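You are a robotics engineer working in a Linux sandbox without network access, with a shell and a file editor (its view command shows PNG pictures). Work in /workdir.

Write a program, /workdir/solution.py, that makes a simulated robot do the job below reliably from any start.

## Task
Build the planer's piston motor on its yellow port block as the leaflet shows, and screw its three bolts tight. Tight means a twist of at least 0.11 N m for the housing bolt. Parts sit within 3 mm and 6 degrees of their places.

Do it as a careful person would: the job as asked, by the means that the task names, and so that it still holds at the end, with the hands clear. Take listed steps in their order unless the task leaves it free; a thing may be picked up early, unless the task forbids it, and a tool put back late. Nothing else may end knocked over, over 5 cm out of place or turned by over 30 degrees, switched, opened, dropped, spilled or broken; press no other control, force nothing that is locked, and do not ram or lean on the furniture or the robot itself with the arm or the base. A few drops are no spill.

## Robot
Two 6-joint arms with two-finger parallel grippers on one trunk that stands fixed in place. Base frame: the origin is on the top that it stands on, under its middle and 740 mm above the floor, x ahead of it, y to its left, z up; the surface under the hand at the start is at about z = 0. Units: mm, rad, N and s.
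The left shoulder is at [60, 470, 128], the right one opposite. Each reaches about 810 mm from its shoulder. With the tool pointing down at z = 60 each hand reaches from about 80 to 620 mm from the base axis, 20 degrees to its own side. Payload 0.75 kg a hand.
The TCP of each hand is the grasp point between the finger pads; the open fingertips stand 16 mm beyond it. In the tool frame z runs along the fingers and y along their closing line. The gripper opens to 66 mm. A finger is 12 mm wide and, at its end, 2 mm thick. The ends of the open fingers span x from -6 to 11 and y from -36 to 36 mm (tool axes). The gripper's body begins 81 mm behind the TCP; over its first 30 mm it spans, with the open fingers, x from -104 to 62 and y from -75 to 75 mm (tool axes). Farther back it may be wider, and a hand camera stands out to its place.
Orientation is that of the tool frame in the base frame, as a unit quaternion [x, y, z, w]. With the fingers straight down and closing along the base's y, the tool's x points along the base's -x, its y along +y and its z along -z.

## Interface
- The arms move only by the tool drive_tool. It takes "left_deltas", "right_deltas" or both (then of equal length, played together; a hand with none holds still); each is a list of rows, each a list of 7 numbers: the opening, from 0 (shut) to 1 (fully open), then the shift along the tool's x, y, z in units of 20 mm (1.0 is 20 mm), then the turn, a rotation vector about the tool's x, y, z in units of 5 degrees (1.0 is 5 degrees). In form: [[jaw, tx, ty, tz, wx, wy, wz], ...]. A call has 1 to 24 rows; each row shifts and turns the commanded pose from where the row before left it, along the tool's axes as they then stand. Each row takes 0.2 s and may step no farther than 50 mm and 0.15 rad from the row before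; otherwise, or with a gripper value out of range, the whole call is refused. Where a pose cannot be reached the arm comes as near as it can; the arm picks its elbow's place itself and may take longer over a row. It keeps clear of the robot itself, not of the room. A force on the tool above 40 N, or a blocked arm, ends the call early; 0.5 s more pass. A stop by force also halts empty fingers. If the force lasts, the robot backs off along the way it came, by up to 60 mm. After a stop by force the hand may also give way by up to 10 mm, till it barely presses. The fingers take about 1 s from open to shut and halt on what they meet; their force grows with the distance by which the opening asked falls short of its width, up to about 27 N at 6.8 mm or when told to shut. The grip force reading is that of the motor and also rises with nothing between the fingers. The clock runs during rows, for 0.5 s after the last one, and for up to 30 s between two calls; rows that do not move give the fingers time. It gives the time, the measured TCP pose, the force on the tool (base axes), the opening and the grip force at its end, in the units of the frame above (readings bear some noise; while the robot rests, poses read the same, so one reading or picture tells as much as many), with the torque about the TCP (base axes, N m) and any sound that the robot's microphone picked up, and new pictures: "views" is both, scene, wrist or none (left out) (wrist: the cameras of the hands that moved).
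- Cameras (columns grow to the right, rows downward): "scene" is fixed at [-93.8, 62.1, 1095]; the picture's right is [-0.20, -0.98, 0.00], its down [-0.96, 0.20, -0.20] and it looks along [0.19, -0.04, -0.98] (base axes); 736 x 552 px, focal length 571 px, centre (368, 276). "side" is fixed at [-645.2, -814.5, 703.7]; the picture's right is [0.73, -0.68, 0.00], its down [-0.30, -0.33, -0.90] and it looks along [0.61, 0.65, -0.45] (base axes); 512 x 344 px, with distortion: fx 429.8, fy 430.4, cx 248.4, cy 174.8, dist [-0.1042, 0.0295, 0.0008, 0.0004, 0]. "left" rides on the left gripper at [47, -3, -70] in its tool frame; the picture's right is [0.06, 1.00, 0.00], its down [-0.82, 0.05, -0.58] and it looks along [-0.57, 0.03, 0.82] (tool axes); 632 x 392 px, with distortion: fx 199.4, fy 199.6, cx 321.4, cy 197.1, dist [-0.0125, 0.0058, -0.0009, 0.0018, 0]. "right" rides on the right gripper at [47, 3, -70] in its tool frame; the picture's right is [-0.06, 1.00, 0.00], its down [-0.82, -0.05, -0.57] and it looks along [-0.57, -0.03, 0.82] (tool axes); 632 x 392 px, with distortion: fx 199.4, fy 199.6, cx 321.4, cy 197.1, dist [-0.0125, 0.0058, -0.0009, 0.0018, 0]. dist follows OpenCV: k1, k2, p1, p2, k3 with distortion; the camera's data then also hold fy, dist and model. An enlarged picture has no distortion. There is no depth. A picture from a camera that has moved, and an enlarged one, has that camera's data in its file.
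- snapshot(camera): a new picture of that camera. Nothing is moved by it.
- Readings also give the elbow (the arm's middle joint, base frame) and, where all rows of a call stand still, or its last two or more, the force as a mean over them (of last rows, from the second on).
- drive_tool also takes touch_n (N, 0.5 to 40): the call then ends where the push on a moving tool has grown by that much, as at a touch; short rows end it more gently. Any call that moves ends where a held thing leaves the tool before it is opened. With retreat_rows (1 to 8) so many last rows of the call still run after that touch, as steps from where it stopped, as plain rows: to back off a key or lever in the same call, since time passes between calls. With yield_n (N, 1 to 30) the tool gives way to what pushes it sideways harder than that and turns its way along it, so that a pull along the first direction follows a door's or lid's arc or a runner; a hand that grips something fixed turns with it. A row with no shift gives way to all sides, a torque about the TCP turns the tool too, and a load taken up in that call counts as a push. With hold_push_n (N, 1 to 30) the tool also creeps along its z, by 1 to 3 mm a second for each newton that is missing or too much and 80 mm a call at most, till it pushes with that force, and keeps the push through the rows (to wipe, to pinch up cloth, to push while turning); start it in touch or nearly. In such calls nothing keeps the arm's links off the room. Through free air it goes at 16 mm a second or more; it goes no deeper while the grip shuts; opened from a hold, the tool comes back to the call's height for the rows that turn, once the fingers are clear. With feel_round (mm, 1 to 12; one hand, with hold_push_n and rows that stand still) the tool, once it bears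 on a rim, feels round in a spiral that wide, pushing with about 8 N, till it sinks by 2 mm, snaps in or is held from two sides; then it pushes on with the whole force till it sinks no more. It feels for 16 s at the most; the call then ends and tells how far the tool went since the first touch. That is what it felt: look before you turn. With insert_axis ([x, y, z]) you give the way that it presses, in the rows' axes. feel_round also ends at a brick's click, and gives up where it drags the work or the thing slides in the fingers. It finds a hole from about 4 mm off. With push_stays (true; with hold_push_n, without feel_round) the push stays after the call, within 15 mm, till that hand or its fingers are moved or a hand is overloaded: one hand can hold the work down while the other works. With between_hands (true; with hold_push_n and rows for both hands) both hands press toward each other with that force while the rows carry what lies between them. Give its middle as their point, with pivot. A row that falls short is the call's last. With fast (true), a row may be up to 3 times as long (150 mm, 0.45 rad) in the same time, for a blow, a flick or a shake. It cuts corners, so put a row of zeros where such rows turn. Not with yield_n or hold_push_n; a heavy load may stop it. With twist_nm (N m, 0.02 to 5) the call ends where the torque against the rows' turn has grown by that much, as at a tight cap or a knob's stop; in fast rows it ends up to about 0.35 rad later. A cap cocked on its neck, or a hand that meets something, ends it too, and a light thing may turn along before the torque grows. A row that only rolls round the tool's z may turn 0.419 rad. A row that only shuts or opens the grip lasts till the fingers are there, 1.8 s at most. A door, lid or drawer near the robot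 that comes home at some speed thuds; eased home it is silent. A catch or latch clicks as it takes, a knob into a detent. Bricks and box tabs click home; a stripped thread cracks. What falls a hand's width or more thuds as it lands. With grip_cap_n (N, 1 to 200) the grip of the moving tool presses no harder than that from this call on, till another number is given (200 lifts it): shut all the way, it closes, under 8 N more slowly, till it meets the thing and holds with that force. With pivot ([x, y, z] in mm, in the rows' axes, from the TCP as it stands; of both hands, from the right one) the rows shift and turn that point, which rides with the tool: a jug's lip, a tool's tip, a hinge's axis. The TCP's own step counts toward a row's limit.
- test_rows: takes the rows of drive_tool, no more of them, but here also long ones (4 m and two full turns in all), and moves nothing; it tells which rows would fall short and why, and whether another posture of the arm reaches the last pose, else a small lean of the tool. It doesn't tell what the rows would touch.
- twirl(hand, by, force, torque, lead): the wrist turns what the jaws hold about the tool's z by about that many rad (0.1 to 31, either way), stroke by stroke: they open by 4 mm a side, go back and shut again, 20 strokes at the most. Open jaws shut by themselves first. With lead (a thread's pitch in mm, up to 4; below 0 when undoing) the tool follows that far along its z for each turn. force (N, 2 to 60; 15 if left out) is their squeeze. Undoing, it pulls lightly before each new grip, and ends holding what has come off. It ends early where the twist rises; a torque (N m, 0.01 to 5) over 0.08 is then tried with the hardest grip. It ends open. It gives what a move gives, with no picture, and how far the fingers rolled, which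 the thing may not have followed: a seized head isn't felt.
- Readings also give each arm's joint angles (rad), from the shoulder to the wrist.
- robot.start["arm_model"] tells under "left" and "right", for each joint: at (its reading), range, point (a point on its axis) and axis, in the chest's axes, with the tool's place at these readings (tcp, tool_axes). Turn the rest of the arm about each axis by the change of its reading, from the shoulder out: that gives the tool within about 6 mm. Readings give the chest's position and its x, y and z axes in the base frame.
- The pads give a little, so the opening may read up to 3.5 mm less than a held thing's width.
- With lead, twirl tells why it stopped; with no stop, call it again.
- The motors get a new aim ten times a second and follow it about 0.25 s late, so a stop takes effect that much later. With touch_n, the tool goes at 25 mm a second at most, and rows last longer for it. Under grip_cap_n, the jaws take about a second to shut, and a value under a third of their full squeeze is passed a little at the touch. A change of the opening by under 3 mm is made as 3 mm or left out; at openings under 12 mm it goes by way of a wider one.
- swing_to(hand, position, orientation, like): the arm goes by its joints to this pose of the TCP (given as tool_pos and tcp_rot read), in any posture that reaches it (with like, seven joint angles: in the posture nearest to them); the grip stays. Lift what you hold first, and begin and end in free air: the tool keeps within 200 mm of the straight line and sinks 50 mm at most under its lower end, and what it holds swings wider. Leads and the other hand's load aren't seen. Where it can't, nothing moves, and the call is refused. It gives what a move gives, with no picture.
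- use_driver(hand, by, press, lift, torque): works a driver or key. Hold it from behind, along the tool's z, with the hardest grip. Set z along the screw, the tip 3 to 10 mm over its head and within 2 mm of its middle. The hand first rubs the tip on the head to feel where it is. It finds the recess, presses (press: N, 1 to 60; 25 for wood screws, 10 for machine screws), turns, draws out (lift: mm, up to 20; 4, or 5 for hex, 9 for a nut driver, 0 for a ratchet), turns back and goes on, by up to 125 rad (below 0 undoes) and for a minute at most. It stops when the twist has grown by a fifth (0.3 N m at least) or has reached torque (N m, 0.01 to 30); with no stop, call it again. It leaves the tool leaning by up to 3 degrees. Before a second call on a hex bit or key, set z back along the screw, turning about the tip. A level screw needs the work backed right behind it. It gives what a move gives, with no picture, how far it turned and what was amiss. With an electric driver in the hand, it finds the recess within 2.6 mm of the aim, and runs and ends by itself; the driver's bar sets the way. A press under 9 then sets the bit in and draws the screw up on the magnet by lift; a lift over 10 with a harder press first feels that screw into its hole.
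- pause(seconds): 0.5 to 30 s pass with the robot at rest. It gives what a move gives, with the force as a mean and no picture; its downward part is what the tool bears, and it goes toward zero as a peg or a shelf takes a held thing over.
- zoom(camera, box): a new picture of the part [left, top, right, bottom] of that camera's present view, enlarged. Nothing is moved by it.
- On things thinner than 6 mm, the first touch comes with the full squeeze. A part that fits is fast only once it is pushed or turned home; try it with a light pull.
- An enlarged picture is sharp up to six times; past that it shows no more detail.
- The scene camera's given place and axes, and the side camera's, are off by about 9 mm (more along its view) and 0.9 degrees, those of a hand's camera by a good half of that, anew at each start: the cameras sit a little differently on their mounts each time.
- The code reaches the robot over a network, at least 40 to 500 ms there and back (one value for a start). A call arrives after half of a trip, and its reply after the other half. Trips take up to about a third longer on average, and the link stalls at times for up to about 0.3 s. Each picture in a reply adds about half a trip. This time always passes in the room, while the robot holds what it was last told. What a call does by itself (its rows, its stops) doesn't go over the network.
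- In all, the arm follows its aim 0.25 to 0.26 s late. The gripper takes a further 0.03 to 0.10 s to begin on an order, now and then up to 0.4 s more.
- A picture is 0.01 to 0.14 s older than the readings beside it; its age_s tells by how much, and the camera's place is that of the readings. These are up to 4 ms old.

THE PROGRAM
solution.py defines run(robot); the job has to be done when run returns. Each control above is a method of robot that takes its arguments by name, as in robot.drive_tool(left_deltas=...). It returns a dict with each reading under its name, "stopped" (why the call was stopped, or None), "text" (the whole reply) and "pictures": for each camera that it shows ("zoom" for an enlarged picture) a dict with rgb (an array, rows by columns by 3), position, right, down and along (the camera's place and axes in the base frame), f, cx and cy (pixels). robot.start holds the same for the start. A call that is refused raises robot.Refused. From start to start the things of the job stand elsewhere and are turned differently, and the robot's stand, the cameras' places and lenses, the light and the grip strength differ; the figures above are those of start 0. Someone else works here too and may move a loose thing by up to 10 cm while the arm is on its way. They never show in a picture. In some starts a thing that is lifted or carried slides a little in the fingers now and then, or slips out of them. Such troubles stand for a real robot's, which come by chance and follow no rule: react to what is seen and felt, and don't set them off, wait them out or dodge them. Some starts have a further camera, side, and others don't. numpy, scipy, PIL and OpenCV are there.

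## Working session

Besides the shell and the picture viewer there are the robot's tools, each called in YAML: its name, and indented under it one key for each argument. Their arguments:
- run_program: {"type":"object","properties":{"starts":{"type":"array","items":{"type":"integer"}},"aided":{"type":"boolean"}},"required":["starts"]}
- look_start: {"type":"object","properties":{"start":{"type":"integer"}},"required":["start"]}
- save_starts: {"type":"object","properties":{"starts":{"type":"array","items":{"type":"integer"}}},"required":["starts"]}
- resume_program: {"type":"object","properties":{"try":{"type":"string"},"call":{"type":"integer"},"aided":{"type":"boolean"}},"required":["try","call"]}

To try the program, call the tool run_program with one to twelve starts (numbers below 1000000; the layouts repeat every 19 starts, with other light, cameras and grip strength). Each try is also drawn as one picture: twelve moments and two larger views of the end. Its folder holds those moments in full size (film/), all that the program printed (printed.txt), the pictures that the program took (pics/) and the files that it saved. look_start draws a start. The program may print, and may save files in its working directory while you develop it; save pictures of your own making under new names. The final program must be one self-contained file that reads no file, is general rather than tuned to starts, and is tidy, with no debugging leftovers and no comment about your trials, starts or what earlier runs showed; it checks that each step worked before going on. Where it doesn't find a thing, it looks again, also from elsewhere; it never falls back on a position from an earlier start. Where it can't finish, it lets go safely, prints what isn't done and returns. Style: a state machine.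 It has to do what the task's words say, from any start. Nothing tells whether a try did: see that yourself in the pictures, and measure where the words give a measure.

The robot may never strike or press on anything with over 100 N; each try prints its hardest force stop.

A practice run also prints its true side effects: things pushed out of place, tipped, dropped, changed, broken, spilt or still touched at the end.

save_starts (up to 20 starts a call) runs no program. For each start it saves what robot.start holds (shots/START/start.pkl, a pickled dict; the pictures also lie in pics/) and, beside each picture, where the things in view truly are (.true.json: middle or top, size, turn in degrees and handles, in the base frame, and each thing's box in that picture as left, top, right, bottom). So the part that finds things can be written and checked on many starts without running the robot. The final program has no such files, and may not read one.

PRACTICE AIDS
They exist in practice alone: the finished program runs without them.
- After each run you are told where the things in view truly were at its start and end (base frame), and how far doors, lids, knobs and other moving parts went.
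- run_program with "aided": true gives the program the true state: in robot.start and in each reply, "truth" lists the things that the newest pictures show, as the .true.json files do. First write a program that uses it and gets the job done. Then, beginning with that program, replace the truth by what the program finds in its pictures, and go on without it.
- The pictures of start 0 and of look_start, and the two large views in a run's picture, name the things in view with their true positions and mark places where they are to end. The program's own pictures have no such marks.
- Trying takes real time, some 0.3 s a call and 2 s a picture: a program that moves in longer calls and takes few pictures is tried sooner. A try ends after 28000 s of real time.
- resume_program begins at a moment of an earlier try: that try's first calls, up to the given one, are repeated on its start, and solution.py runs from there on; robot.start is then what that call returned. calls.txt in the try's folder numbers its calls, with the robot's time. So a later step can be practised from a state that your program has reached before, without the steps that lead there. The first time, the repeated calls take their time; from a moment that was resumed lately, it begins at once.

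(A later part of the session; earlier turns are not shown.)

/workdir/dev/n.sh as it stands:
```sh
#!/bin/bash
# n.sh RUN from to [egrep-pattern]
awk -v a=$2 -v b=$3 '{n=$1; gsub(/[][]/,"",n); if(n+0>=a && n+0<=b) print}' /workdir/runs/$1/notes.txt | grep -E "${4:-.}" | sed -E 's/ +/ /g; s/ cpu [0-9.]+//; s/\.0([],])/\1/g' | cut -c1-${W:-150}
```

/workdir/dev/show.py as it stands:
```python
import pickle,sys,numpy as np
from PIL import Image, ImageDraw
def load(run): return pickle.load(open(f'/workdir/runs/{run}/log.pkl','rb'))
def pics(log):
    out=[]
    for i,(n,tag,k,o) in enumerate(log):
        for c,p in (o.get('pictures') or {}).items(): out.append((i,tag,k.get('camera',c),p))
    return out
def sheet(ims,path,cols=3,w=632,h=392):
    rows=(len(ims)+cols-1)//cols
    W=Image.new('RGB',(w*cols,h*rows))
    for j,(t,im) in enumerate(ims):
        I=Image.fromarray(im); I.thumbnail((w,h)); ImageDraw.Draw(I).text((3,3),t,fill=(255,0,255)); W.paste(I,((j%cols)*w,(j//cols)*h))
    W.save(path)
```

```bash
cd /workdir; W=170 dev/n.sh 045_start10 470 520 | grep -v "fit port\|fit drive" | head -90; cat dev/d2.py
```

```text
[471] mv r n 15 dq [ 125 31 -23 2 -21 1321] mm [-0.5 1.2 -0.2] tcp [ 121. -223.6 144.8] 
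[472] fit piston tray f 196 sup 0.67 mer 0.66 d [ 0.53 -0.52 -1.13] [-0.04 -0.16 0.1 ] chi 1.6
[472] fit bolt stand f 196 sup 0.65 mer 0.65 d [-0.6 -0.05 0.26] [ 0.02 0.06 -0.01] chi 1.1
[473] fit piston f 690 sup 0.59 mer 0.58 d [ 0.38 -0.63 0.78] [ 0.14 0.06 -2.44] chi 1.1
[473] CONFIRM piston True [0.62 0.58] [ 150.13 -214.55 28.14] 0 -> [ 149.97 -215.66 28.4 ] 0
[473] STATE fetch piston 9 t=779
[474] HOLD piston 41/14/0.0 cost 0 crowd 0 head 75 lean 0 [ 150.42 -214.25 63.05] tests 1
[476] mv r n 12 dq [ -96 59 -35 -7 -39 -1068] mm [-0.4 1. 0.2] tcp [ 150. -213.3 143.4] 
[477] fit piston tray f 689 sup 0.62 mer 0.61 d [-1.45 0.2 -0.29] [-0.07 0.16 0.02] chi 1.3
[477] fit piston f 689 sup 0.66 mer 0.66 d [ 0.03 0.08 -1.19] [-0.19 -0.03 0.28] chi 1.1
[478] mv r n 5 dq [ -3 96 140 6 -231 -5] mm [ 0.4 -1.1 1. ] tcp [ 151. -215.2 80.5] 
[479] fit piston f 690 sup 0.58 mer 0.58 d [ 0.38 0.37 -0.23] [-0.51 -0.02 0.19] chi 0.7
[480] mv r n 1 dq [ 0 21 0 3 -13 0] mm [0.4 0.7 1.9] tcp [ 151. -213.1 76.6] 
[481] mv r n 2 dq [ -2 25 26 3 -49 -1] mm [ 0. -0.7 -0.2] tcp [ 150.6 -214.7 63.1] 
[482] fit piston f 691 sup 0.59 mer 0.58 d [-0.34 0.07 -0.02] [-0.43 -0. 0.11] chi 1.2
[483] mv r n 1 dq [ 0 0 3 3 -8 0] mm [ 0.5 0.6 -0. ] tcp [ 151.1 -213.6 62.4] 
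[485] fit piston f 691 sup 0.53 mer 0.52 d [-0.36 -0.04 0.05] [-0.27 0.39 -0.07] chi 0.8
[485] fit piston f 691 sup 0.53 mer 0.52 d [-0.36 -0.06 0.02] [-0.33 0.4 -0.32] chi 0.8
[486] mv r n 6 dq [ 0 -75 -76 0 151 1] mm [-0.6 -0.7 -1.7] tcp [ 149.8 -214.9 100.6] contact
[486] GRASPED piston 12.4 [ 1.57 0.35 59.15] [ 0.23 0.85 81.55]
[486] STATE fit piston 9 t=798
[487] mv r n 15 dq [ 11 588 -1060 -9 454 70] mm [-1.3 -0.7 -1.7] tcp [213.4 -22. 183. ] 
[488] fit piston f 673 sup 0.46 mer 0.46 d [-0.04 0. 0.54] [ 0.35 -0.17 -0.01] chi 0.6
[488] fit piston f 673 sup 0.46 mer 0.46 d [-0.05 -0.02 0.66] [ 0.4 -0.19 -0.05] chi 0.3
[488] fit cylinder barrel f 673 sup 0.49 mer 0.49 d [ 0.13 0.19 -0.33] [0.2 0.06 0.07] chi 0.9
[488] fit piston retainer f 673 sup 0.55 mer 0.54 d [ 0.17 -0.22 0.61] [ 0.03 0.12 -0.23] chi 1.3
[489] mv r n 2 dq [ -3 2 43 4 -43 0] mm [-0. -0. 0.6] tcp [214.9 -21.1 168.7] 
[489] h insert z106 [-0.19 0.02 4.55] F [0.2, -0.6, -0.4]
[490] mv r n 1 dq [ 0 0 7 -1 -7 0] mm [0.2 0.8 0.7] tcp [215.3 -20.4 167.4] 
[491] mv r n 1 dq [0 0 0 0 4 0] mm [-0.1 0.1 -1. ] tcp [214.9 -21.1 166.4] 
[492] fit piston f 685 sup 0.46 mer 0.46 d [ 0.09 0.13 -0.27] [0.01 0.01 0.01] chi 0.3
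[492] fit piston f 685 sup 0.47 mer 0.46 d [ 0.09 0.13 -0.29] [0.01 0.01 0.06] chi 0.1
[492] fit cylinder barrel f 685 sup 0.43 mer 0.42 d [ 0.16 0.44 -0.49] [ 0.29 -0.01 0.02] chi 1.5
[492] fit piston retainer f 685 sup 0.59 mer 0.59 d [ 0.11 0.06 -0.09] [ 0.03 0.12 -0.1 ] chi 0.6
[493] mv r n 3 dq [ 2 3 23 -3 -27 5] mm [ 0.2 0.1 -0.2] tcp [215.1 -21.1 157.7] contact
[493] h enter z106 [ 0.24 0.14 -6.71] F [0.6, 2.8, 1.2]
[493] h insert z93 [ 0.11 -0.13 5.41] F [0.6, 2.8, 1.2]
[494] mv r n 1 dq [ 0 0 10 0 -11 0] mm [0.1 0.4 1.6] tcp [215.1 -20.7 156.5] 
[495] mv r n 1 dq [ 0 0 5 0 -4 0] mm [0. 0.2 1.6] tcp [215.1 -20.8 156.5] 
[496] mv r n 1 dq [ 0 0 5 0 -5 0] mm [0.2 0.4 1.4] tcp [215.1 -20.6 156.2] 
[497] fit piston f 656 sup 0.43 mer 0.43 d [-0.07 -0.11 -0.02] [-0.15 0.13 -0. ] chi 0.2
[497] fit piston f 656 sup 0.43 mer 0.43 d [-0.09 -0.14 -0.03] [-0.19 0.15 -0.02] chi 0.2
[497] fit cylinder barrel f 656 sup 0.44 mer 0.44 d [ 0.1 0.19 -0.27] [ 0.23 -0.04 0.03] chi 1.0
[497] fit piston retainer f 656 sup 0.59 mer 0.59 d [-0.03 0.2 -0.18] [-0.01 0.05 0.21] chi 0.8
[498] mv r n 4 dq [ 0 2 32 -2 -34 -3] mm [-0.1 -0.3 -1.4] tcp [214.8 -21.2 144.5] contact
[498] h enter z93 [ 0.03 -0.35 -7.85] F [-0.6, -2.6, -3]
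[498] h sink z60 [ 0.09 -0.39 25.15] F [-0.6, -2.6, -3]
[499] mv r n 2 dq [ -1 4 19 3 -24 -2] mm [-0.2 -0.1 -2.3] tcp [214.7 -21. 134.5] contact
[499] h sink z60 [-0.17 -0.22 15.21] F [2, 6.3, 0.8]
[500] mv r n 2 dq [ -1 2 15 1 -19 -2] mm [ 0. 0.1 -1.8] tcp [214.9 -20.8 127.4] contact
[500] h sink z60 [-0.01 -0.14 8.12] F [-0.1, -0.6, -1]
[503] mv r n 5 dq [ 0 -14 -94 0 109 -1] mm [ 0.1 -0.4 -3.4] tcp [214.8 -21.1 159.1] contact
[503] STATE check piston 9 t=827
[504] fit cylinder barrel f 690 sup 0.50 mer 0.49 d [ 0.07 0.09 -0.19] [ 0.23 -0.03 0.02] chi 0.8
[504] fit piston retainer f 690 sup 0.57 mer 0.56 d [ 0.12 -0.17 -0.16] [0.1 0.09 0.21] chi 1.4
[504] fit piston f 690 sup 0.89 mer 0.89 d [-0.04 -0. -0.32] [ 0.11 -0.13 0. ] chi 0.2
[504] PLACED piston [-0.06 -0.03 -0.29] [ 0.04 -0.04 -0.11]
[504] STATE fetch piston 8 t=827
[505] HOLD piston 41/14/0.0 cost 0 crowd 0 head 75 lean 0 [ 151. -167.58 63.13] tests 1
[507] mv r n 12 dq [ 35 -514 768 10 -257 -30] mm [ 0.3 -0.2 0. ] tcp [ 151.3 -167.8 143.2] 
[508] fit piston tray f 689 sup 0.68 mer 0.67 d [ 0.54 0.54 -0.43] [ 0.15 -0.05 0.07] chi 0.7
[508] fit piston f 689 sup 0.64 mer 0.64 d [-0.08 0.04 -1.06] [-0.23 0.07 -0.01] chi 1.0
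[509] mv r n 5 dq [ 0 82 137 0 -229 -3] mm [-0.3 -0.6 1.4] tcp [ 150.6 -168.1 81.3] 
[510] fit piston f 690 sup 0.59 mer 0.59 d [ 0.11 0.41 -0.31] [-0.55 0.1 -0. ] chi 0.7
[511] mv r n 1 dq [ 0 19 0 0 -12 0] mm [ 0.1 -0.5 0.6] tcp [ 151.1 -167.6 76. ] 
[512] mv r n 2 dq [ -1 17 26 3 -52 -1] mm [ 0.1 0.4 -1.5] tcp [ 151.1 -167. 62.4] 
[513] fit piston f 691 sup 0.58 mer 0.57 d [ 0.12 -0.06 0.34] [-0.38 0.08 -0.01] chi 0.7
[515] fit piston f 691 sup 0.48 mer 0.47 d [-0.52 0.39 0.35] [ 0.03 0.67 -0.06] chi 1.5
[515] fit piston f 691 sup 0.48 mer 0.47 d [-0.53 0.36 0.34] [-0.01 0.68 -0.33] chi 1.4
[516] mv r n 5 dq [ 0 -68 -71 0 138 0] mm [-0.6 1.1 -2.5] tcp [ 150.9 -165.8 99.8] contact
[516] GRASPED piston 12.4 [ 1.78 0.6 58.17] [-0.39 0.65 75.52]
[516] STATE fit piston 8 t=844
[517] mv r n 14 dq [ -58 495 -989 -12 485 457] mm [ 1.3 0.8 -2.9] tcp [229.7 -12.9 180.9] 
[518] fit piston f 529 sup 0.53 mer 0.53 d [ 0.49 0.33 -0.34] [ 0.34 -0.41 0.01] chi 0.6
[518] fit piston f 529 sup 0.53 mer 0.53 d [ 0.5 0.35 -0.37] [ 0.35 -0.42 0.09] chi 0.2
[518] fit cylinder barrel f 529 sup 0.56 mer 0.55 d [ 0.05 -0.33 0.18] [-0.22 -0.3 -0.05] chi 1.5
[518] fit piston retainer f 529 sup 0.59 mer 0.58 d [-0.13 0.21 0.06] [-0. -0.04 0.22] chi 1.1
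[519] mv r n 2 dq [ 0 -7 51 7 -40 0] mm [ 0.6 -0.2 -1.4] tcp [229. -13.9 166.6] 
[519] h insert z106 [ 0.48 -0.19 2.62] F [-0.4, -4.2, -2.8]
[520] fit piston f 544 sup 0.47 mer 0.47 d [-0.03 -0.08 0.17] [-0.03 -0.1 -0.02] chi 0.3
[520] fit piston f 544 sup 0.47 mer 0.47 d [-0.03 -0.09 0.22] [-0.02 -0.11 -0.04] chi 0.2
[520] fit cylinder barrel f 544 sup 0.54 mer 0.53 d [ 0.1 -0.01 -0.25] [-0.08 -0.22 -0.06] chi 0.9
[520] fit piston retainer f 544 sup 0.59 mer 0.59 d [-0.07 -0.01 -0.02] [ 0.03 -0.03 0.04] chi 0.3
from lib import *
# d2.py k cols RUN:call ...   (r before the call = raw)
k=float(sys.argv[1]); cols=int(sys.argv[2]); R={}; ims=[]
for a in sys.argv[3:]:
    n,c=a.split(':'); n=n if '_' in n else '%s_start%s'%tuple(n.split('/')); r=R.setdefault(n,None) or Run(n); R[n]=r
    t,im=r.draw(int(c),k) if not c.startswith('r') else (c,cv2.resize(r.view(int(c[1:])).rgb,None,fx=k,fy=k,interpolation=cv2.INTER_CUBIC))
    ims.append((n+' '+t[:60],im))
sheet(ims,'/workdir/pics/c1.png',cols,int(632*k),int(392*k))
```

```bash
cd /workdir; W=170 dev/n.sh 045_start10 614 650 | grep -v "fit port\|fit drive" | head -70; cd dev; python3 d2.py 1.2 2 045/5:r466 045/5:r476 045/5:r493 045/5:r503
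```

```text
[614] mv r n 5 dq [ 0 -40 -89 0 130 0] mm [ 0.6 -0.1 -0.5] tcp [ 251.1 -165.6 152.1] contact
[614] GRASPED drive shaft 15.0 [ 1.99 0.57 108.85] [-0.21 0.26 60.29]
[615] mv r n 15 dq [ 250 504 -1003 -4 503 70] mm [-0.6 -1.7 5.2] tcp [211. -1.2 235.6] 
[616] fit cylinder barrel f 491 sup 0.40 mer 0.39 d [-0.33 0.14 -0.38] [ 0.15 -0.04 -0. ] chi 1.2
[616] fit retainer with its pistons f 491 sup 0.72 mer 0.72 d [-0.02 -0.29 0.42] [ 0.13 -0.05 -0.37] chi 0.7
[617] mv r n 3 dq [ 2 -7 84 1 -62 0] mm [-0.7 0.6 -2.9] tcp [210.8 1.2 211.4] 
[617] h insert z102 [-0.66 0.19 1.08] F [0.7, 1.3, -1.3]
[618] mv r n 1 dq [ 0 0 -5 -2 4 0] mm [-0.4 0. 1.2] tcp [210.7 1.1 214. ] 
[619] mv r n 1 dq [ 0 0 4 -2 -4 0] mm [ 0.7 0.1 -0.1] tcp [211.9 1.1 212.7] 
[620] fit cylinder barrel f 494 sup 0.43 mer 0.42 d [-0.34 0.13 -0.2 ] [ 0.3 -0.01 0.01] chi 1.5
[620] fit retainer with its pistons f 494 sup 0.71 mer 0.71 d [0.07 0.03 0.09] [ 0.12 -0.06 -0.02] chi 0.5
[621] mv r n 3 dq [ 0 -13 51 1 -41 1] mm [ 0.6 1.2 -4. ] tcp [211.9 1.9 199.8] contact
[621] h enter z102 [ 0.5 0.67 -10.47] F [1, 0.3, -2.1]
[621] h insert z71 [ 0.49 0.69 19.93] F [1, 0.3, -2.1]
[622] mv r n 2 dq [ 0 -16 54 1 -44 1] mm [ 0.3 0.9 -3.3] tcp [211.7 1.5 188.1] contact
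[622] h sink z71 [0.18 0.19 8.2 ] F [1.7, 6.2, 1.3]
[623] mv r n 2 dq [ 0 -12 38 1 -32 -3] mm [ 0.2 0.7 -2.6] tcp [211.5 1.3 180.3] contact
[623] h sink z71 [0.01 0.36 0.4 ] F [0, 1, -2.8]
[624] mv r n 1 dq [ 0 0 -7 0 8 0] mm [-0.2 0.2 2.5] tcp [211.2 1.3 184.9] 
[625] mv r n 1 dq [ 0 0 8 -1 -7 0] mm [-0. 0.3 2.3] tcp [211.3 1.4 184.6] 
[626] mv r n 1 dq [ 0 0 8 -1 -5 0] mm [0.4 0.5 0.4] tcp [211.8 1.5 182.7] 
[627] mv r n 1 dq [0 0 0 1 3 0] mm [0.3 0.4 0.1] tcp [211.8 1.4 182.8] 
[628] mv r n 1 dq [0 0 0 1 3 0] mm [ 0.3 0.3 -0.1] tcp [211.8 1.3 182.8] 
[629] fit cylinder barrel f 497 sup 0.50 mer 0.49 d [ 0.22 0.6 -0.7 ] [-0.04 0.12 0.01] chi 2.0
[629] fit retainer with its pistons f 497 sup 0.67 mer 0.66 d [-0.14 -0.08 0.1 ] [ 0.16 -0.11 0.09] chi 0.8
[630] mv r n 4 dq [ -1 -2 35 2 -31 -4] mm [-0. 0.1 6.2] tcp [211.4 0.8 179.6] contact
[630] h enter z71 [ 0.26 1.33 -0.38] F [1, 3.7, 8.6]
[630] h enter z55 [ 0.26 1.33 15.92] F [1, 3.7, 8.6]
[631] mv r n 1 dq [ 0 1 -15 0 14 0] mm [-0.7 -0.3 -3.1] tcp [210.7 0.5 180.5] contact
[632] mv r n 1 dq [ 0 0 -6 -1 7 -67] mm [-0.3 0.1 -1.8] tcp [210.7 0.4 180.6] 
[633] mv r n 1 dq [ 0 0 -6 -1 6 0] mm [-0.3 -0.1 -1.4] tcp [210.6 0.2 181. ] 
[634] fit cylinder barrel f 508 sup 0.47 mer 0.46 d [-0.4 0.22 -0.01] [0.01 0.03 0. ] chi 1.6
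[634] fit retainer with its pistons f 508 sup 0.19 mer 0.18 d [-0.27 -0.11 0.19] [-0.01 -0.06 -0.82] chi 1.2
[635] mv r n 3 dq [ -2 6 18 4 -18 -7] mm [-0.6 -0.5 -0.7] tcp [210.6 0.3 172.1] contact
[635] h enter z71 [-0.55 -0.94 -7.2 ] F [-1.7, -3, -3.4]
[635] h insert z59 [-0.68 -1.28 4.65] F [-1.7, -3, -3.4]
[636] mv r n 1 dq [ 0 0 7 -1 -12 0] mm [-0. -0.2 1.3] tcp [211. 1. 171.3] 
[637] fit cylinder barrel f 504 sup 0.47 mer 0.47 d [-0.14 0.22 -0.16] [-0. -0.02 0. ] chi 0.9
[637] fit retainer with its pistons f 504 sup 0.18 mer 0.18 d [-0.28 -0.04 0.21] [ 0.02 -0.04 -0.19] chi 1.1
[638] mv r n 4 dq [ -2 7 23 3 -24 1] mm [-0.2 -0.4 1.9] tcp [211.2 0.8 162.8] contact
[638] h enter z59 [-0.15 -0.41 -4.55] F [-1.3, -5.1, -5.1]
[638] h sink z55 [ 0.06 -0.14 -0.1 ] F [-1.3, -5.1, -5.1]
[639] mv r n 1 dq [ 0 0 9 1 -10 0] mm [-0. -0.3 2.5] tcp [211.1 0.6 162.4] contact
[639] h sink z55 [ 0.13 -0.13 -0.51] F [-0.4, -0.6, -1]
[640] fit cylinder barrel f 511 sup 0.54 mer 0.54 d [-0.03 0.18 -0.07] [ 0.01 -0.05 -0. ] chi 0.7
[640] fit retainer with its pistons f 511 sup 0.18 mer 0.18 d [-0.31 -0.02 0.13] [ 0.03 -0. -0. ] chi 1.1
[640] h insert z55 [ 0.22 0.22 -0.45] F [-0.4, -0.6, -1]
[643] mv r n 6 dq [ 0 18 -189 0 171 -1] mm [ 0.1 0.4 -1.7] tcp [211.6 0.9 208.2] contact
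[643] STATE check drive shaft 6 t=1056
[644] fit cylinder barrel f 690 sup 0.53 mer 0.53 d [-0.17 -0. 0.2 ] [ 0. -0.01 0.01] chi 0.6
[644] fit retainer with its pistons f 690 sup 0.18 mer 0.18 d [-0.31 -0.2 0.31] [-0.02 -0.06 -0.99] chi 1.2
[644] PLACED drive shaft [ 0.2 -0.1 -0.24] [ 0.15 -0.02 3.99]
[644] STATE fetch thrust plate 5 t=1056
[647] mv r n 24 dq [-1262 -749 918 8 -176 36] mm [ 0.8 0.3 -0.7] tcp [ 350.9 -469.6 239.4] 
[649] HOLD thrust plate -2/59/0.0 cost 0 crowd 0 head 270 lean 0 [ 79.54 325.78 29.6 ] tests 2
```

View /workdir/pics/c1.png

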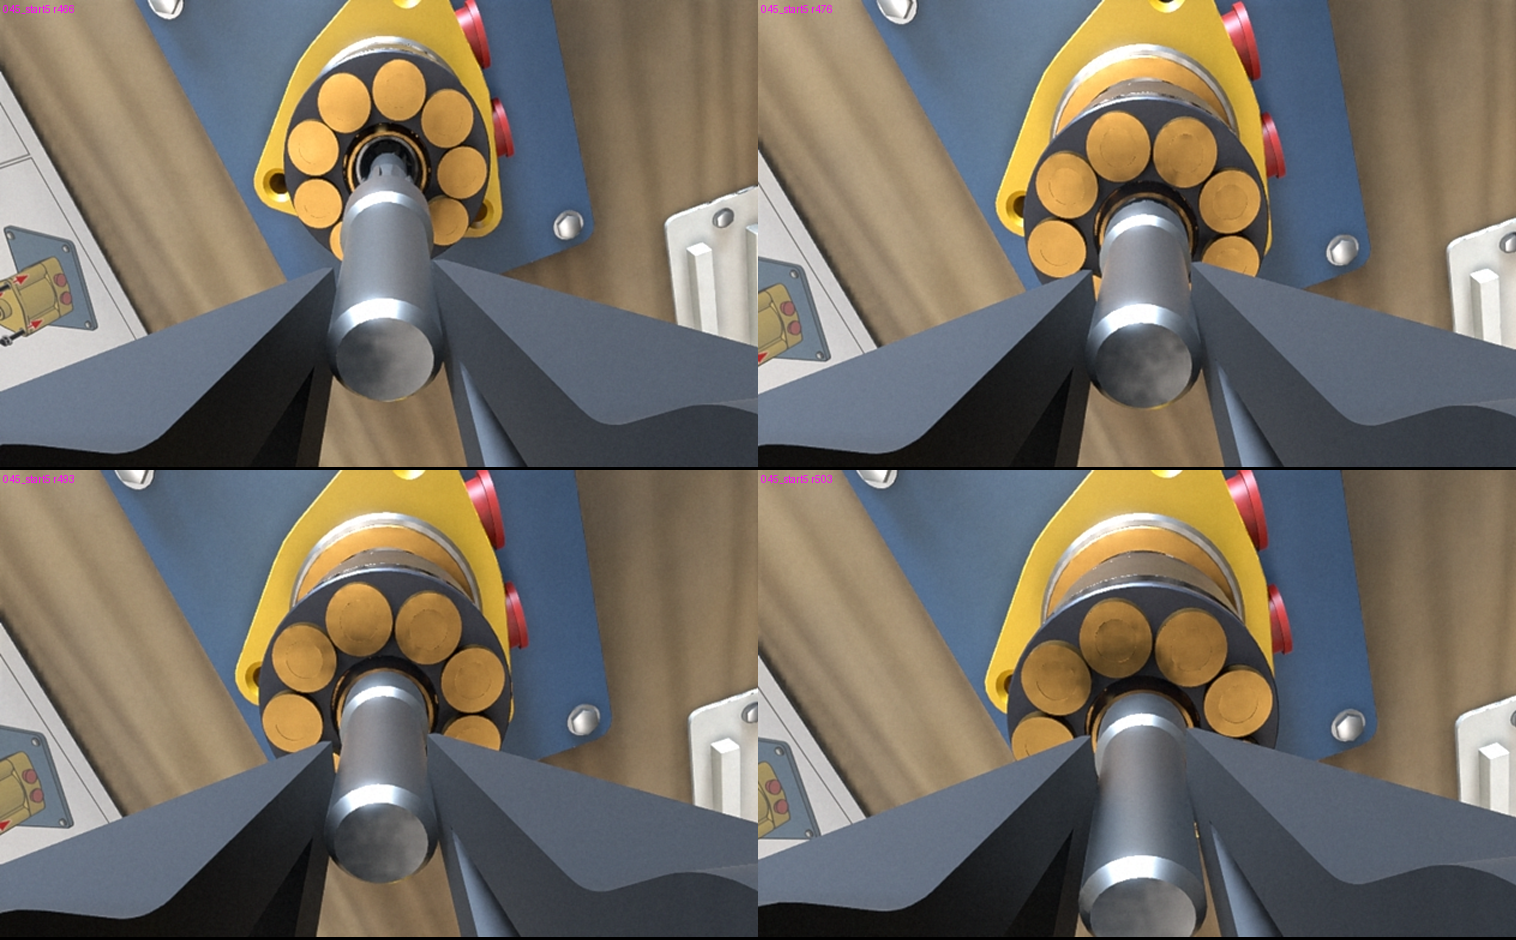

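```bash
cd /workdir/dev; python3 d2.py 1.2 2 045/10:r629 045/10:r634 045/10:r637 045/10:r640; cat lib.py
```

```text
import glob,sys,pickle,json,os,time
sys.path.insert(0,'/workdir/dev')
for _f in sorted(glob.glob('/workdir/src/*.py')): exec(compile(open(_f).read(),_f,'exec'))
from show import load,pics,sheet
from PIL import Image
np.set_printoptions(linewidth=200,suppress=True,precision=2)
SH={v.name:v for v in list(globals().values()) if isinstance(v,Shape)}
class Run:
    def __init__(s,name):
        s.dir=glob.glob('/workdir/runs/'+name)[0]; s.log,s.fits=pickle.load(open(s.dir+'/log.pkl','rb')); s.by={e[0]:e for e in s.log}
        z=s.zooms(); f=sorted(glob.glob(s.dir+'/pics/*_zoom.png'),key=lambda n:int(os.path.basename(n).split('_')[0])); s.files=dict(zip(z,f[-len(z):]))
    def zooms(s): return [e[0] for e in s.log if e[1]=='zoom']
    def view(s,call):
        p=dict(s.by[call][4]['cam']); p['rgb']=np.array(Image.open(s.files[call]).convert('RGB')); v=View(p); v.call=call
        for f in s.fits:
            if f['call']==call: v.mask=cv2.imdecode(f['mask'],0); break
        return v
    def draw(s,call,k=1.5,prior=False,crop=None):
        v=s.view(call); im=cv2.resize(v.rgb,None,fx=k,fy=k,interpolation=cv2.INTER_CUBIC); t=str(call)
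        for f in s.fits:
            if f['call']==call and f['shape'] in SH:
                oth=[(SH[n],T) for n,T in f['others'] if n in SH]
                if prior: overlay(v,SH[f['shape']],f['prior'],oth,k,(255,0,0),im)
                overlay(v,SH[f['shape']],f['T'],oth,k,(0,255,0),im); t+=' %s %.2f'%(f['shape'].split()[-1],f['support'])
        return t,im
def overlay(view,shape,T,others=(),k=2,color=(0,255,0),im=None):
    if im is None: im=cv2.resize(view.rgb,None,fx=k,fy=k,interpolation=cv2.INTER_CUBIC)
    p,t=visible_edges(view,shape,T,others)
    for u,v in np.round((view.project(p)+.5)*k-.5).astype(int): im[v,u]=color
    return im
def crop_to(im,view,shape,T,k=2,pad=20):
    p,t=visible_edges(view,shape,T); q=(view.project(p)+.5)*k
    a=np.maximum(q.min(0)-pad,0).astype(int); b=(q.max(0)+pad).astype(int)
    return im[a[1]:b[1],a[0]:b[0]]
def rectify(v,T,w,z0,z1,k=8,gain=1.0):
    """view resampled on the plane through the part's axis that faces the camera, with a mm grid"""
    eye=inv(T)[:3,3]; d=eye[:2]/np.hypot(*eye[:2]); side=np.array([-d[1],d[0],0])
    xs=np.arange(-w,w,1/k); zs=np.arange(z1,z0,-1/k); P=xs[None,:,None]*side+zs[:,None,None]*UP
    im=v.sample(v.rgb,v.project(apply(T,P))); im=(255*(im/255.)**(1/gain)).astype('u1')
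    for z in range(int(z0)+1,int(z1)):
        y=int((z1-z)*k); im[y,:(16 if z%5==0 else 6)]=(255,0,0); im[y,-(16 if z%5==0 else 6):]=(255,0,0)
        if z%5==0:
            im[y,::4]=(255,0,0); cv2.putText(im,str(z),(17,y+4),0,.4,(255,0,255))
    for x in range(-int(w)+1,int(w)):
        u=int((x+w)*k); im[::(4 if x%5==0 else 10**9),u]=(0,255,0)
        for z in range(int(z0)//10*10+10,int(z1),10): y=int((z1-z)*k); im[max(y-3,0):y+3,u]=(0,255,0)
    return im,np.hypot(*eye[:2]),eye[2]
def samples(runs,shape,least=0.2,cam=None,minf=0):
    out=[]
    for name in runs:
        r=Run(name)
        for f in r.fits:
            c=r.by[f['call']][3]['camera']
            if f['shape']==shape and f['support']>least and c!='scene' and r.by[f['call']][4]['cam']['f']>minf:
                out.append([r.view(f['call']),f['T'].copy(),[(SH[n],T) for n,T in f['others'] if n in SH],name[:3]+name[9:]+':%d'%f['call'],f['prior']])
    return out
def bundle(make,p0,S,sigmas=(4,3,2,2,1.4,1.4,1,1,.8,.8),sp=1.5,pose_sd=(10,10,10,.05,.05,.05),use_prior=False):
    names=list(p0); th=np.array([p0[k] for k in names],float); t0=th.copy(); n=len(th)
    for sigma in sigmas:
        sh=make(**dict(zip(names,th))); alt=[make(**dict(zip(names,th+1e-4*np.eye(n)[i]))) for i in range(n)]
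        N=n+6*len(S); A=np.zeros((N,N)); b=np.zeros(N); A[:n,:n]=np.eye(n)/sp**2; b[:n]=(t0-th)/sp**2; sup=[]
        for k,s in enumerate(S):
            v,T,oth=s[:3]; eye=inv(T)[:3,3]; P,Tn=sh.contours(eye); pts=apply(T,P); keep=np.flatnonzero((pts[:,2]>10)&v.shows(v.project(pts)))
            for (sc,pl),sl in [(o,-1.0) for o in oth]+[((sh,T),0.12)]:
                bk=inv(pl); keep=keep[~sc.hides(apply(bk,pts[keep]),bk[:3,3],sl)]
            pts=pts[keep]; an,no=v.normals(pts,Tn[keep]@T[:3,:3].T); off,st=v.crossings(an,no,int(2.5*sigma+2))
            vo=st*np.exp(-.5*(off/sigma)**2); tot=vo.sum(1); pull=(vo*off).sum(1)/(tot+1e-9); w=tot/(tot+.25)/(6*sigma**2); sup.append(vo.max(1).mean())
            J=pixel_jacobian(v,pts,no,T[:3,3]); D=np.zeros((len(keep),n))
            for i,a in enumerate(alt):
                Q=list(a.contours(eye))[0]
                if len(Q)==len(P): D[:,i]=(J[:,:3]*((Q-P)[keep]@T[:3,:3].T)).sum(1)/1e-4
            idx=np.r_[np.arange(n),n+6*k+np.arange(6)]; M=np.c_[D,J]
            A[np.ix_(idx,idx)]+=M.T@(M*w[:,None]); b[idx]+=M.T@(w*pull)
            K=np.linalg.inv(spread(T,pose_sd)); A[np.ix_(idx[n:],idx[n:])]+=K
            if use_prior: b[idx[n:]]+=K@twist_between(T,s[4])
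        d=np.linalg.solve(A,b)*1.3; th=th+d[:n]
        for k,s in enumerate(S): s[1]=moved(s[1],d[n+6*k:n+6*k+6])
    sd=np.sqrt(np.diag(np.linalg.inv(A))[:n]); print(' '.join('%s=%.2f(%.2f)'%x for x in zip(names,th,sd))); print(' support',np.array(sup))
    return make(**dict(zip(names,th))),dict(zip(names,th))
def show_fits(sh,S,path='/workdir/pics/c1.png',cols=3,w=632,h=392,k=2):
    sheet([(s[3],crop_to(overlay(s[0],sh,s[1],s[2],k),s[0],sh,s[1],k)) for s in S],path,cols,w,h)
class _U(pickle.Unpickler):
    def persistent_load(s,i):
        if i[0] in('robot','none'): return None
        if i[0]=='class': return globals()[i[1]]
        return SH[i[1]]
def state(path): return _U(open(path,'rb')).load()
```

View /workdir/pics/c1.png

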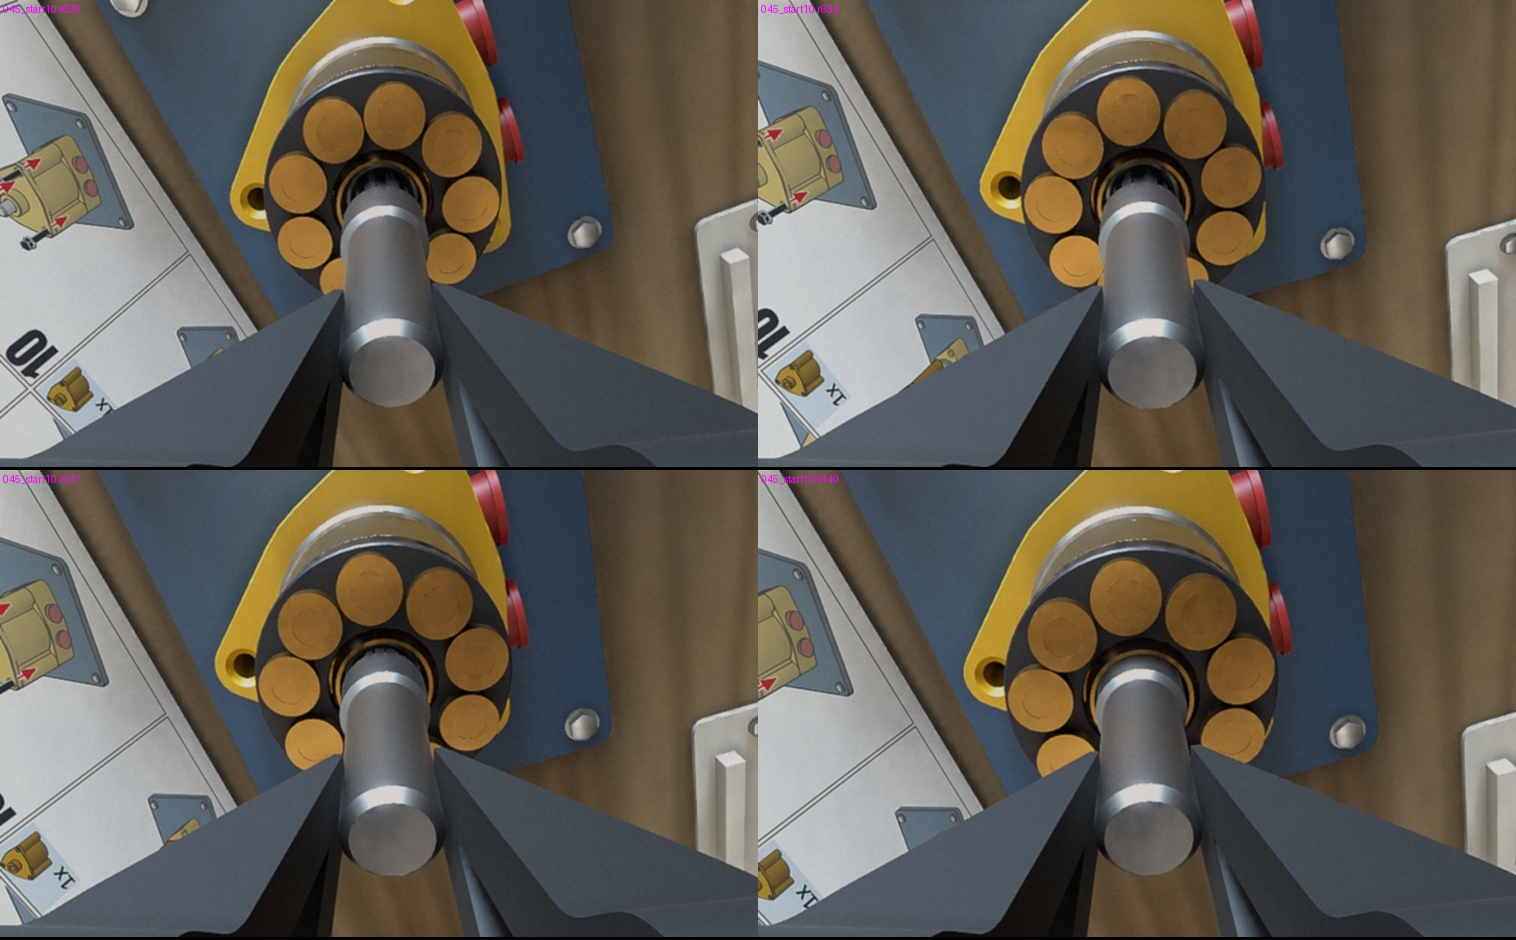

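```bash
cd /workdir; cat src/20_vision.py
```

```text
# --------------------------------------------------------------------------------------- vision

class View:
    """A picture without distortion. `mask` marks the pixels to ignore, such as those of the fingers."""

    def __init__(self, picture):
        self.rgb = picture["rgb"]
        self.f = picture["f"]
        self.centre = np.array([picture["cx"], picture["cy"]]) - 0.5
        axes = np.array([picture["right"], picture["down"], picture["along"]], float).T
        self.given = pose(picture["position"], Rotation.from_matrix(axes).as_matrix())
        self.image = cv2.GaussianBlur(32 * np.sqrt(self.rgb.astype(np.float32) + 16), (0, 0), 0.8)
        self.lightness = 2 * np.log(np.median(self.image[::8, ::8, 1]))
        self.mask = np.zeros(self.rgb.shape[:2], np.uint8)

    def project(self, points):
        """Pixels of points given in the camera's frame."""
        return self.f * points[..., :2] / np.maximum(points[..., 2:], 1.0) + self.centre

    def shows(self, pixels, border=3):
        height, width = self.mask.shape
        u, v = np.round(pixels).astype(int).T
        inside = (u >= border) & (u < width - border) & (v >= border) & (v < height - border)
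        inside[inside] = self.mask[v[inside], u[inside]] == 0
        return inside

    def sample(self, image, pixels):
        u, v = (np.ascontiguousarray(pixels[..., i], np.float32) for i in (0, 1))
        return cv2.remap(image, u, v, cv2.INTER_LINEAR, borderMode=cv2.BORDER_REPLICATE)

    def tints(self, pixels):
        """How much warmer than wood the colour is, and how black: both cold and darker than most of the picture."""
        red, green, blue = np.moveaxis(2 * np.log(self.sample(self.image, pixels)), -1, 0)
        warmth, darkness = red - blue - 0.35, np.clip((self.lightness - green) / 0.7, 0, 1)
        return np.dstack([np.clip(warmth, -0.3, 0.55), darkness * np.clip((-0.1 - warmth) / 0.3, 0, 1)])

    def normals(self, points, tangents):
        """Pixels of edge points, and the edges' normals in the picture."""
        pixels = self.project(points)
        step = self.project(points + 0.01 * tangents) - pixels
        step /= np.linalg.norm(step, axis=1, keepdims=True) + 1e-12
        return pixels, np.c_[step[:, 1], -step[:, 0]]

    def crossings(self, pixels, normals, reach):
        """Offsets and strengths (0 to 1) of the picture's edges that cross the given normals."""
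        offsets = np.arange(-reach - 2, reach + 3, dtype=float)
        along = np.c_[-normals[:, 1], normals[:, 0]]
        line = pixels[:, None] + offsets[:, None] * normals[:, None]
        left, middle, right = (self.sample(self.image, line + k * along[:, None]) for k in (-1.2, 0, 1.2))
        smooth = (left + middle + right) / 3
        slope = np.linalg.norm(smooth[:, 2:] - smooth[:, :-2], axis=2) / 2
        askew = np.linalg.norm(right - left, axis=2)[:, 2:-2] / 2.4
        before, here, after = slope[:, :-2], slope[:, 1:-1], slope[:, 2:]
        peak = (here > before) & (here >= after)
        shift = np.where(peak, 0.5 * (before - after) / np.minimum(before - 2 * here + after, -1e-6), 0)
        clear = np.maximum(here - 1.5 * askew, 0)
        return offsets[2:-2] + shift, np.where(peak, clear ** 2 / (clear ** 2 + 12.0 ** 2), 0)


def visible_edges(view, shape, T, others=()):
    """The shape's edge points that the view shows, with their directions, in the camera's frame.

    T is its pose in that frame. `others` lists what may hide it, as (shape, pose less T's position).
    """
    points, tangents = shape.contours(inv(T)[:3, 3])
    points, tangents = apply(T, points), tangents @ T[:3, :3].T
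    keep = np.flatnonzero((points[:, 2] > 10) & view.shows(view.project(points)))
    screens = [(screen, pose(T[:3, 3]) @ place, -1.0) for screen, place in others]
    for screen, place, slack in screens + [(shape, T, 0.12)]:
        back = inv(place)
        keep = keep[~screen.hides(apply(back, points[keep]), back[:3, 3], slack)]
    return points[keep], tangents[keep]


class Fit:
    """A pose in the camera's frame, and what the picture tells of it.

    `support` (0 to 1) is how well the picture bears it out at `count` edge points; `merit` is that
    less a toll for straying from where it was expected.
    """

    def __init__(self, T, count=0, support=0.0, merit=0.0, information=np.zeros((6, 6))):
        self.T, self.count, self.support, self.merit, self.information = T, count, support, merit, information


def pixel_jacobian(view, points, normals, origin):
    """How edge points move along their normals under a twist about `origin`."""
    scale = view.f / points[:, 2:]
    pull = scale * np.c_[normals, -(normals * points[:, :2]).sum(axis=1) / points[:, 2]]
    return np.c_[pull, np.cross(points - origin, pull)]


def fit_edges(view, shape, T, prior, doubt, others, blur):
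    """Refines a pose T whose edges may be off by `blur` pixels. `doubt` is the prior's covariance."""
    stiffness = np.linalg.inv(doubt)
    for stage, sigma in enumerate([s for s in (8, 5, 3, 2, 1.4) if s <= blur] + [1.0, 0.8]):
        if stage % 2 == 0:
            points, tangents = visible_edges(view, shape, T, others)
            if len(points) < 12:
                return Fit(prior)
            local, local_tangents = apply(inv(T), points), tangents @ T[:3, :3]
        anchors, normals = view.normals(apply(T, local), local_tangents @ T[:3, :3].T)
        offsets, strengths = view.crossings(anchors, normals, int(2.5 * sigma + 2))
        for _ in range(6):
            points = apply(T, local)
            gaps = offsets - ((view.project(points) - anchors) * normals).sum(axis=1)[:, None]
            votes = strengths * np.exp(-0.5 * (gaps / sigma) ** 2)
            total = votes.sum(axis=1)
            pulls = (votes * gaps).sum(axis=1) / (total + 1e-9)
            weights = total / (total + 0.25) / (6 * sigma ** 2)
            J = pixel_jacobian(view, points, normals, T[:3, 3])
            information = J.T @ (J * weights[:, None])
            T = moved(T, np.linalg.solve(information + stiffness,
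                                         J.T @ (weights * pulls) + stiffness @ twist_between(T, prior)))
    support, stray = votes.max(axis=1).mean(), twist_between(prior, T)
    return Fit(T, len(points), support, support - 0.004 * stray @ stiffness @ stray, information)


def shift_search(view, points, tangents, reach):
    """The turn about the camera, by up to `reach` pixels, that lays edge points best on the picture's edges."""
    pixels, normals = view.normals(points, tangents)
    scale = min(1.0, 24 / reach)
    reach = int(np.ceil(reach * scale))
    field = edge_field(cv2.resize(view.image, None, fx=scale, fy=scale, interpolation=cv2.INTER_AREA))
    field = cv2.copyMakeBorder(field, *[reach + 1] * 4, cv2.BORDER_CONSTANT, value=0)
    u, v = np.round((pixels + 0.5) * scale - 0.5).astype(int).T + 1
    template = np.zeros((np.ptp(v) + 1, np.ptp(u) + 1, 2), np.float32)
    np.add.at(template, (v - v.min(), u - u.min()), doubled(normals))
    window = field[v.min():v.max() + 2 * reach + 1, u.min():u.max() + 2 * reach + 1]
    shift = (np.array(cv2.minMaxLoc(cv2.matchTemplate(window, template, cv2.TM_CCORR))[3]) - reach) / scale
    middle = pixels.mean(axis=0) - view.centre
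    a, b = (np.r_[p, view.f] / np.linalg.norm(np.r_[p, view.f]) for p in (middle, middle + shift))
    return rot(np.cross(a, b))


def locate(view, shape, prior, doubt, others=()):
    """Fits a shape that is expected at `prior`, searching as widely as the covariance `doubt` asks."""
    points, tangents = visible_edges(view, shape, prior, others)
    if len(points) < 12:
        return Fit(prior)
    J = pixel_jacobian(view, points, view.normals(points, tangents)[1], prior[:3, 3])
    blur = np.sqrt(((J @ doubt) * J).sum(axis=1).max())
    axis = prior[:3, 2]
    swing = min(2 * np.sqrt(axis @ doubt[3:, 3:] @ axis), shape.period / 2)
    count = int(swing * shape.radius / 3 + 0.5)
    seeds = [prior @ upright(yaw=yaw) for yaw in np.arange(-count, count + 1) * swing / (count + 0.5)]
    lean = np.sqrt(np.linalg.eigvalsh(prior[:3, :2].T @ doubt[3:, 3:] @ prior[:3, :2])[0])
    if lean * shape.height > 8:
        seeds += [prior @ pose(rotation=rot([x, y, 0])) for x, y in np.r_[ring(0.7 * lean, 6), ring(1.4 * lean, 10)]]
    fits = []
    for T in seeds:
        fits.append(fit_edges(view, shape, T, prior, doubt, others, min(blur + 1, 3)))
        points, tangents = visible_edges(view, shape, T, others)
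        if blur > 3 and len(points) >= 12:
            turn = shift_search(view, points, tangents, 2.5 * blur)
            T = pose(turn @ T[:3, 3], (turn if blur > 25 else np.eye(3)) @ T[:3, :3])
            fits.append(fit_edges(view, shape, T, prior, doubt, others, 2 + blur / 4))
    return max(fits, key=lambda fit: fit.merit)


def tint_pattern(shape, eye):
    """Points on a rod and beside it, as seen from the eye, with weights for their tints."""
    side, points, weights = np.cross(UP, eye) / np.hypot(*eye[:2]), [], []
    for z0, z1, on, beside, tint in TINTS[shape][1]:
        for offsets, sign in (([on, 0.6 * on], 1), ([beside, beside + 2], -1)):
            patch = [UP * z + side * y for z in np.arange(z0, z1, 2) for y in np.r_[offsets, np.negative(offsets)]]
            points += patch
            weights += [np.multiply(tint, sign / len(patch))] * len(patch)
    return np.array(points), np.array(weights)


def tint_merit(view, shape, T):
    """What the colours say for (above 0) or against a rod that is seen from the side at T."""
    points, weights = tint_pattern(shape, inv(T)[:3, 3])
    pixels = view.project(apply(T, points))
    return (weights * view.tints(pixels[None])[0])[view.shows(pixels)].sum() - TINTS[shape][0]


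def doubled(directions):
    """Directions as vectors at twice their angle, so that opposite ones are alike."""
    x, y = directions[..., 0], directions[..., 1]
    return np.stack([x * x - y * y, 2 * x * y], axis=-1)


def edge_field(image, soften=1.0):
    """Each pixel's edge direction as a doubled vector, of length near 1 on a clear edge."""
    slopes = np.stack([cv2.Sobel(image, cv2.CV_32F, 1, 0), cv2.Sobel(image, cv2.CV_32F, 0, 1)], axis=-1) / 8
    field = doubled(slopes).sum(axis=2) / ((slopes ** 2).sum(axis=(2, 3)) + 14.0 ** 2)[..., None]
    return cv2.GaussianBlur(field.astype(np.float32), (0, 0), soften)


def attitudes(shape, floors, tilts, step):
    """Poses of a shape that rests on a floor with its middle over the origin, `step` mm apart at its ends."""
    poses = []
    for tilt in tilts:
        lever = max(shape.height * np.sin(tilt), shape.radius) / 2 if tilt else shape.radius
        for yaw in np.arange(0, (2 * np.pi if tilt else shape.period) + 1e-6, step / lever):
            T = pose(rotation=rot(UP * yaw) @ rot([0, tilt, 0])) @ pose(-shape.middle)
            poses += [raised(T, floor - shape.bottom(T)) for floor in floors]
    return poses


def flattened(shape, T, eye):
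    """What a shape should look like from the eye, cast onto the nearest of a few levels.

    Gives points there, each with the weights for its edge's doubled direction and for its tints.
    """
    local = apply(inv(T), eye)
    points, tangents = shape.contours(local)
    shown = ~shape.hides(points, local, 0.12)
    points, tangents = apply(T, points[shown]), tangents[shown] @ T[:3, :3].T
    tangents = tangents - (eye - points) / (eye - points)[:, 2:] * tangents[:, 2:]
    lengths = np.linalg.norm(tangents, axis=1, keepdims=True) + 1e-9
    weights = np.c_[-doubled(tangents / lengths) * np.minimum(lengths, 1), np.zeros((len(points), 2))]
    weights /= np.sqrt(np.minimum(lengths, 1).sum())
    if shape in RODS:
        patch, tints = tint_pattern(shape, local)
        points, weights = np.r_[points, apply(T, patch)], np.r_[weights, np.c_[0 * tints, 12 * tints]]
    rays = (eye - points) / (eye - points)[:, 2:]
    return np.round(points + rays * (np.round(points[:, 2:] / 6) * 6 - points[:, 2:]), 3), weights


def plan_search(view, camera, shape, floors, tilts, area, count):
    """The `count` places in an area (x0, y0, x1, y1) where a shape matches the picture best, as (score, pose)."""
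    cell = np.clip(max(shape.radius, shape.height / 2) / 28, 1.0, 2.5)
    eye = camera[:3, 3] - np.array([area[0] + area[2], area[1] + area[3], 0]) / 2
    margin = int((max(shape.radius, shape.height / 2 * any(tilts)) + 16) / cell)
    xs, ys = (area[i] + cell * np.arange(-margin, int((area[i + 2] - area[i]) / cell) + margin + 1) for i in (0, 1))
    grid = np.stack(np.meshgrid(xs, ys), axis=-1)
    image = cv2.GaussianBlur(view.image, (0, 0), max(0.3, 0.4 * cell * view.f / np.linalg.norm(eye)))

    @functools.lru_cache(None)
    def field(z):
        pixels = view.project(apply(inv(camera), np.dstack([grid, np.full(grid.shape[:2], z)])))
        shown = view.shows(pixels.reshape(-1, 2)).reshape(*grid.shape[:2], 1)
        return np.dstack([edge_field(view.sample(image, pixels)), view.tints(pixels)]) * shown

    poses = attitudes(shape, floors, tilts, 2 * cell)
    height, width = len(ys) - 2 * margin, len(xs) - 2 * margin
    best, owner = np.full((height, width), -1.0), 0
    for index, T in enumerate(poses):
        points, weights = flattened(shape, T, eye)
        cells, score = np.clip(np.round(points[:, :2] / cell).astype(int) + margin, 0, 2 * margin), 0
        for z in np.unique(points[:, 2]):
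            u, v = cells[points[:, 2] == z].T
            template = np.zeros((np.ptp(v) + 1, np.ptp(u) + 1, 4), np.float32)
            np.add.at(template, (v - v.min(), u - u.min()), weights[points[:, 2] == z])
            window = field(z)[v.min():v.max() + height, u.min():u.max() + width]
            score = score + cv2.matchTemplate(window, template, cv2.TM_CCORR)
        best, owner = np.maximum(best, score), np.where(score > best, index, owner)
    places = []
    for _ in range(count):
        v, u = np.unravel_index(best.argmax(), best.shape)
        places.append((best[v, u], pose((xs[u + margin], ys[v + margin], 0)) @ poses[owner[v, u]]))
        cv2.circle(best, (int(u), int(v)), int(15 / cell), -1.0, -1)
    return places
```

```bash
cd /workdir; ls runs/045_start10 | grep -v state_ ; ls shots | head -30; python3 - <<'E'
import json,glob
for s in range(19):
    fs=glob.glob('shots/%d/pics/*scene*.true.json'%s)
    if not fs: continue
    d=json.load(open(fs[0]))
    th=d['things'] if isinstance(d,dict) else d
    if s==0: print([t['name'] for t in th]); print([t for t in th if 'shaft' in t['name']])
    print(s,[(t['name'],t.get('yaw')) for t in th if any(k in t['name'] for k in('shaft','stand','block','barrel'))])
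E
```

```text
calls.txt
film
film.png
log.pkl
notes.txt
pics
printed.txt
solution.py
0
1
10
11
12
13
14
15
16
17
18
2
3
4
5
6
7
8
9
['valve plate', 'cylinder barrel', 'ball guide', 'piston retainer', 'motor piston', 'motor piston', 'motor piston', 'motor piston', 'motor piston', 'motor piston', 'motor piston', 'motor piston', 'motor piston', 'drive shaft', 'thrust plate', 'motor housing']
[{'name': 'drive shaft', 'centre': [250.0, -166.0, 58.0], 'size': [19.0, 19.0, 107.0], 'yaw': -90.0, 'tilt': 0, 'foot_top_z': [4.0, 111.0], 'box': [442, 162, 456, 185]}]
0 [('cylinder barrel', -86.0), ('drive shaft', -90.0)]
1 [('cylinder barrel', -102.0), ('drive shaft', -90.0)]
2 [('cylinder barrel', -96.0), ('drive shaft', -90.0)]
3 [('cylinder barrel', -76.0), ('drive shaft', -90.0)]
4 [('cylinder barrel', -84.0), ('drive shaft', -90.0)]
5 [('cylinder barrel', -79.0), ('drive shaft', -90.0)]
6 [('cylinder barrel', -82.0), ('drive shaft', -90.0)]
7 [('cylinder barrel', -78.0), ('drive shaft', -90.0)]
8 [('cylinder barrel', -87.0), ('drive shaft', -90.0)]
9 [('cylinder barrel', -99.0), ('drive shaft', -90.0)]
10 [('cylinder barrel', -101.0), ('drive shaft', -90.0)]
11 [('cylinder barrel', -92.0), ('drive shaft', -90.0)]
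12 [('cylinder barrel', -85.0), ('drive shaft', -90.0)]
13 [('cylinder barrel', -98.0), ('drive shaft', -90.0)]
14 [('cylinder barrel', -74.0), ('drive shaft', -90.0)]
15 [('cylinder barrel', -96.0), ('drive shaft', -90.0)]
16 [('cylinder barrel', -86.0), ('drive shaft', -90.0)]
17 [('cylinder barrel', -102.0), ('drive shaft', -90.0)]
18 [('cylinder barrel', -104.0), ('drive shaft', -90.0)]
```

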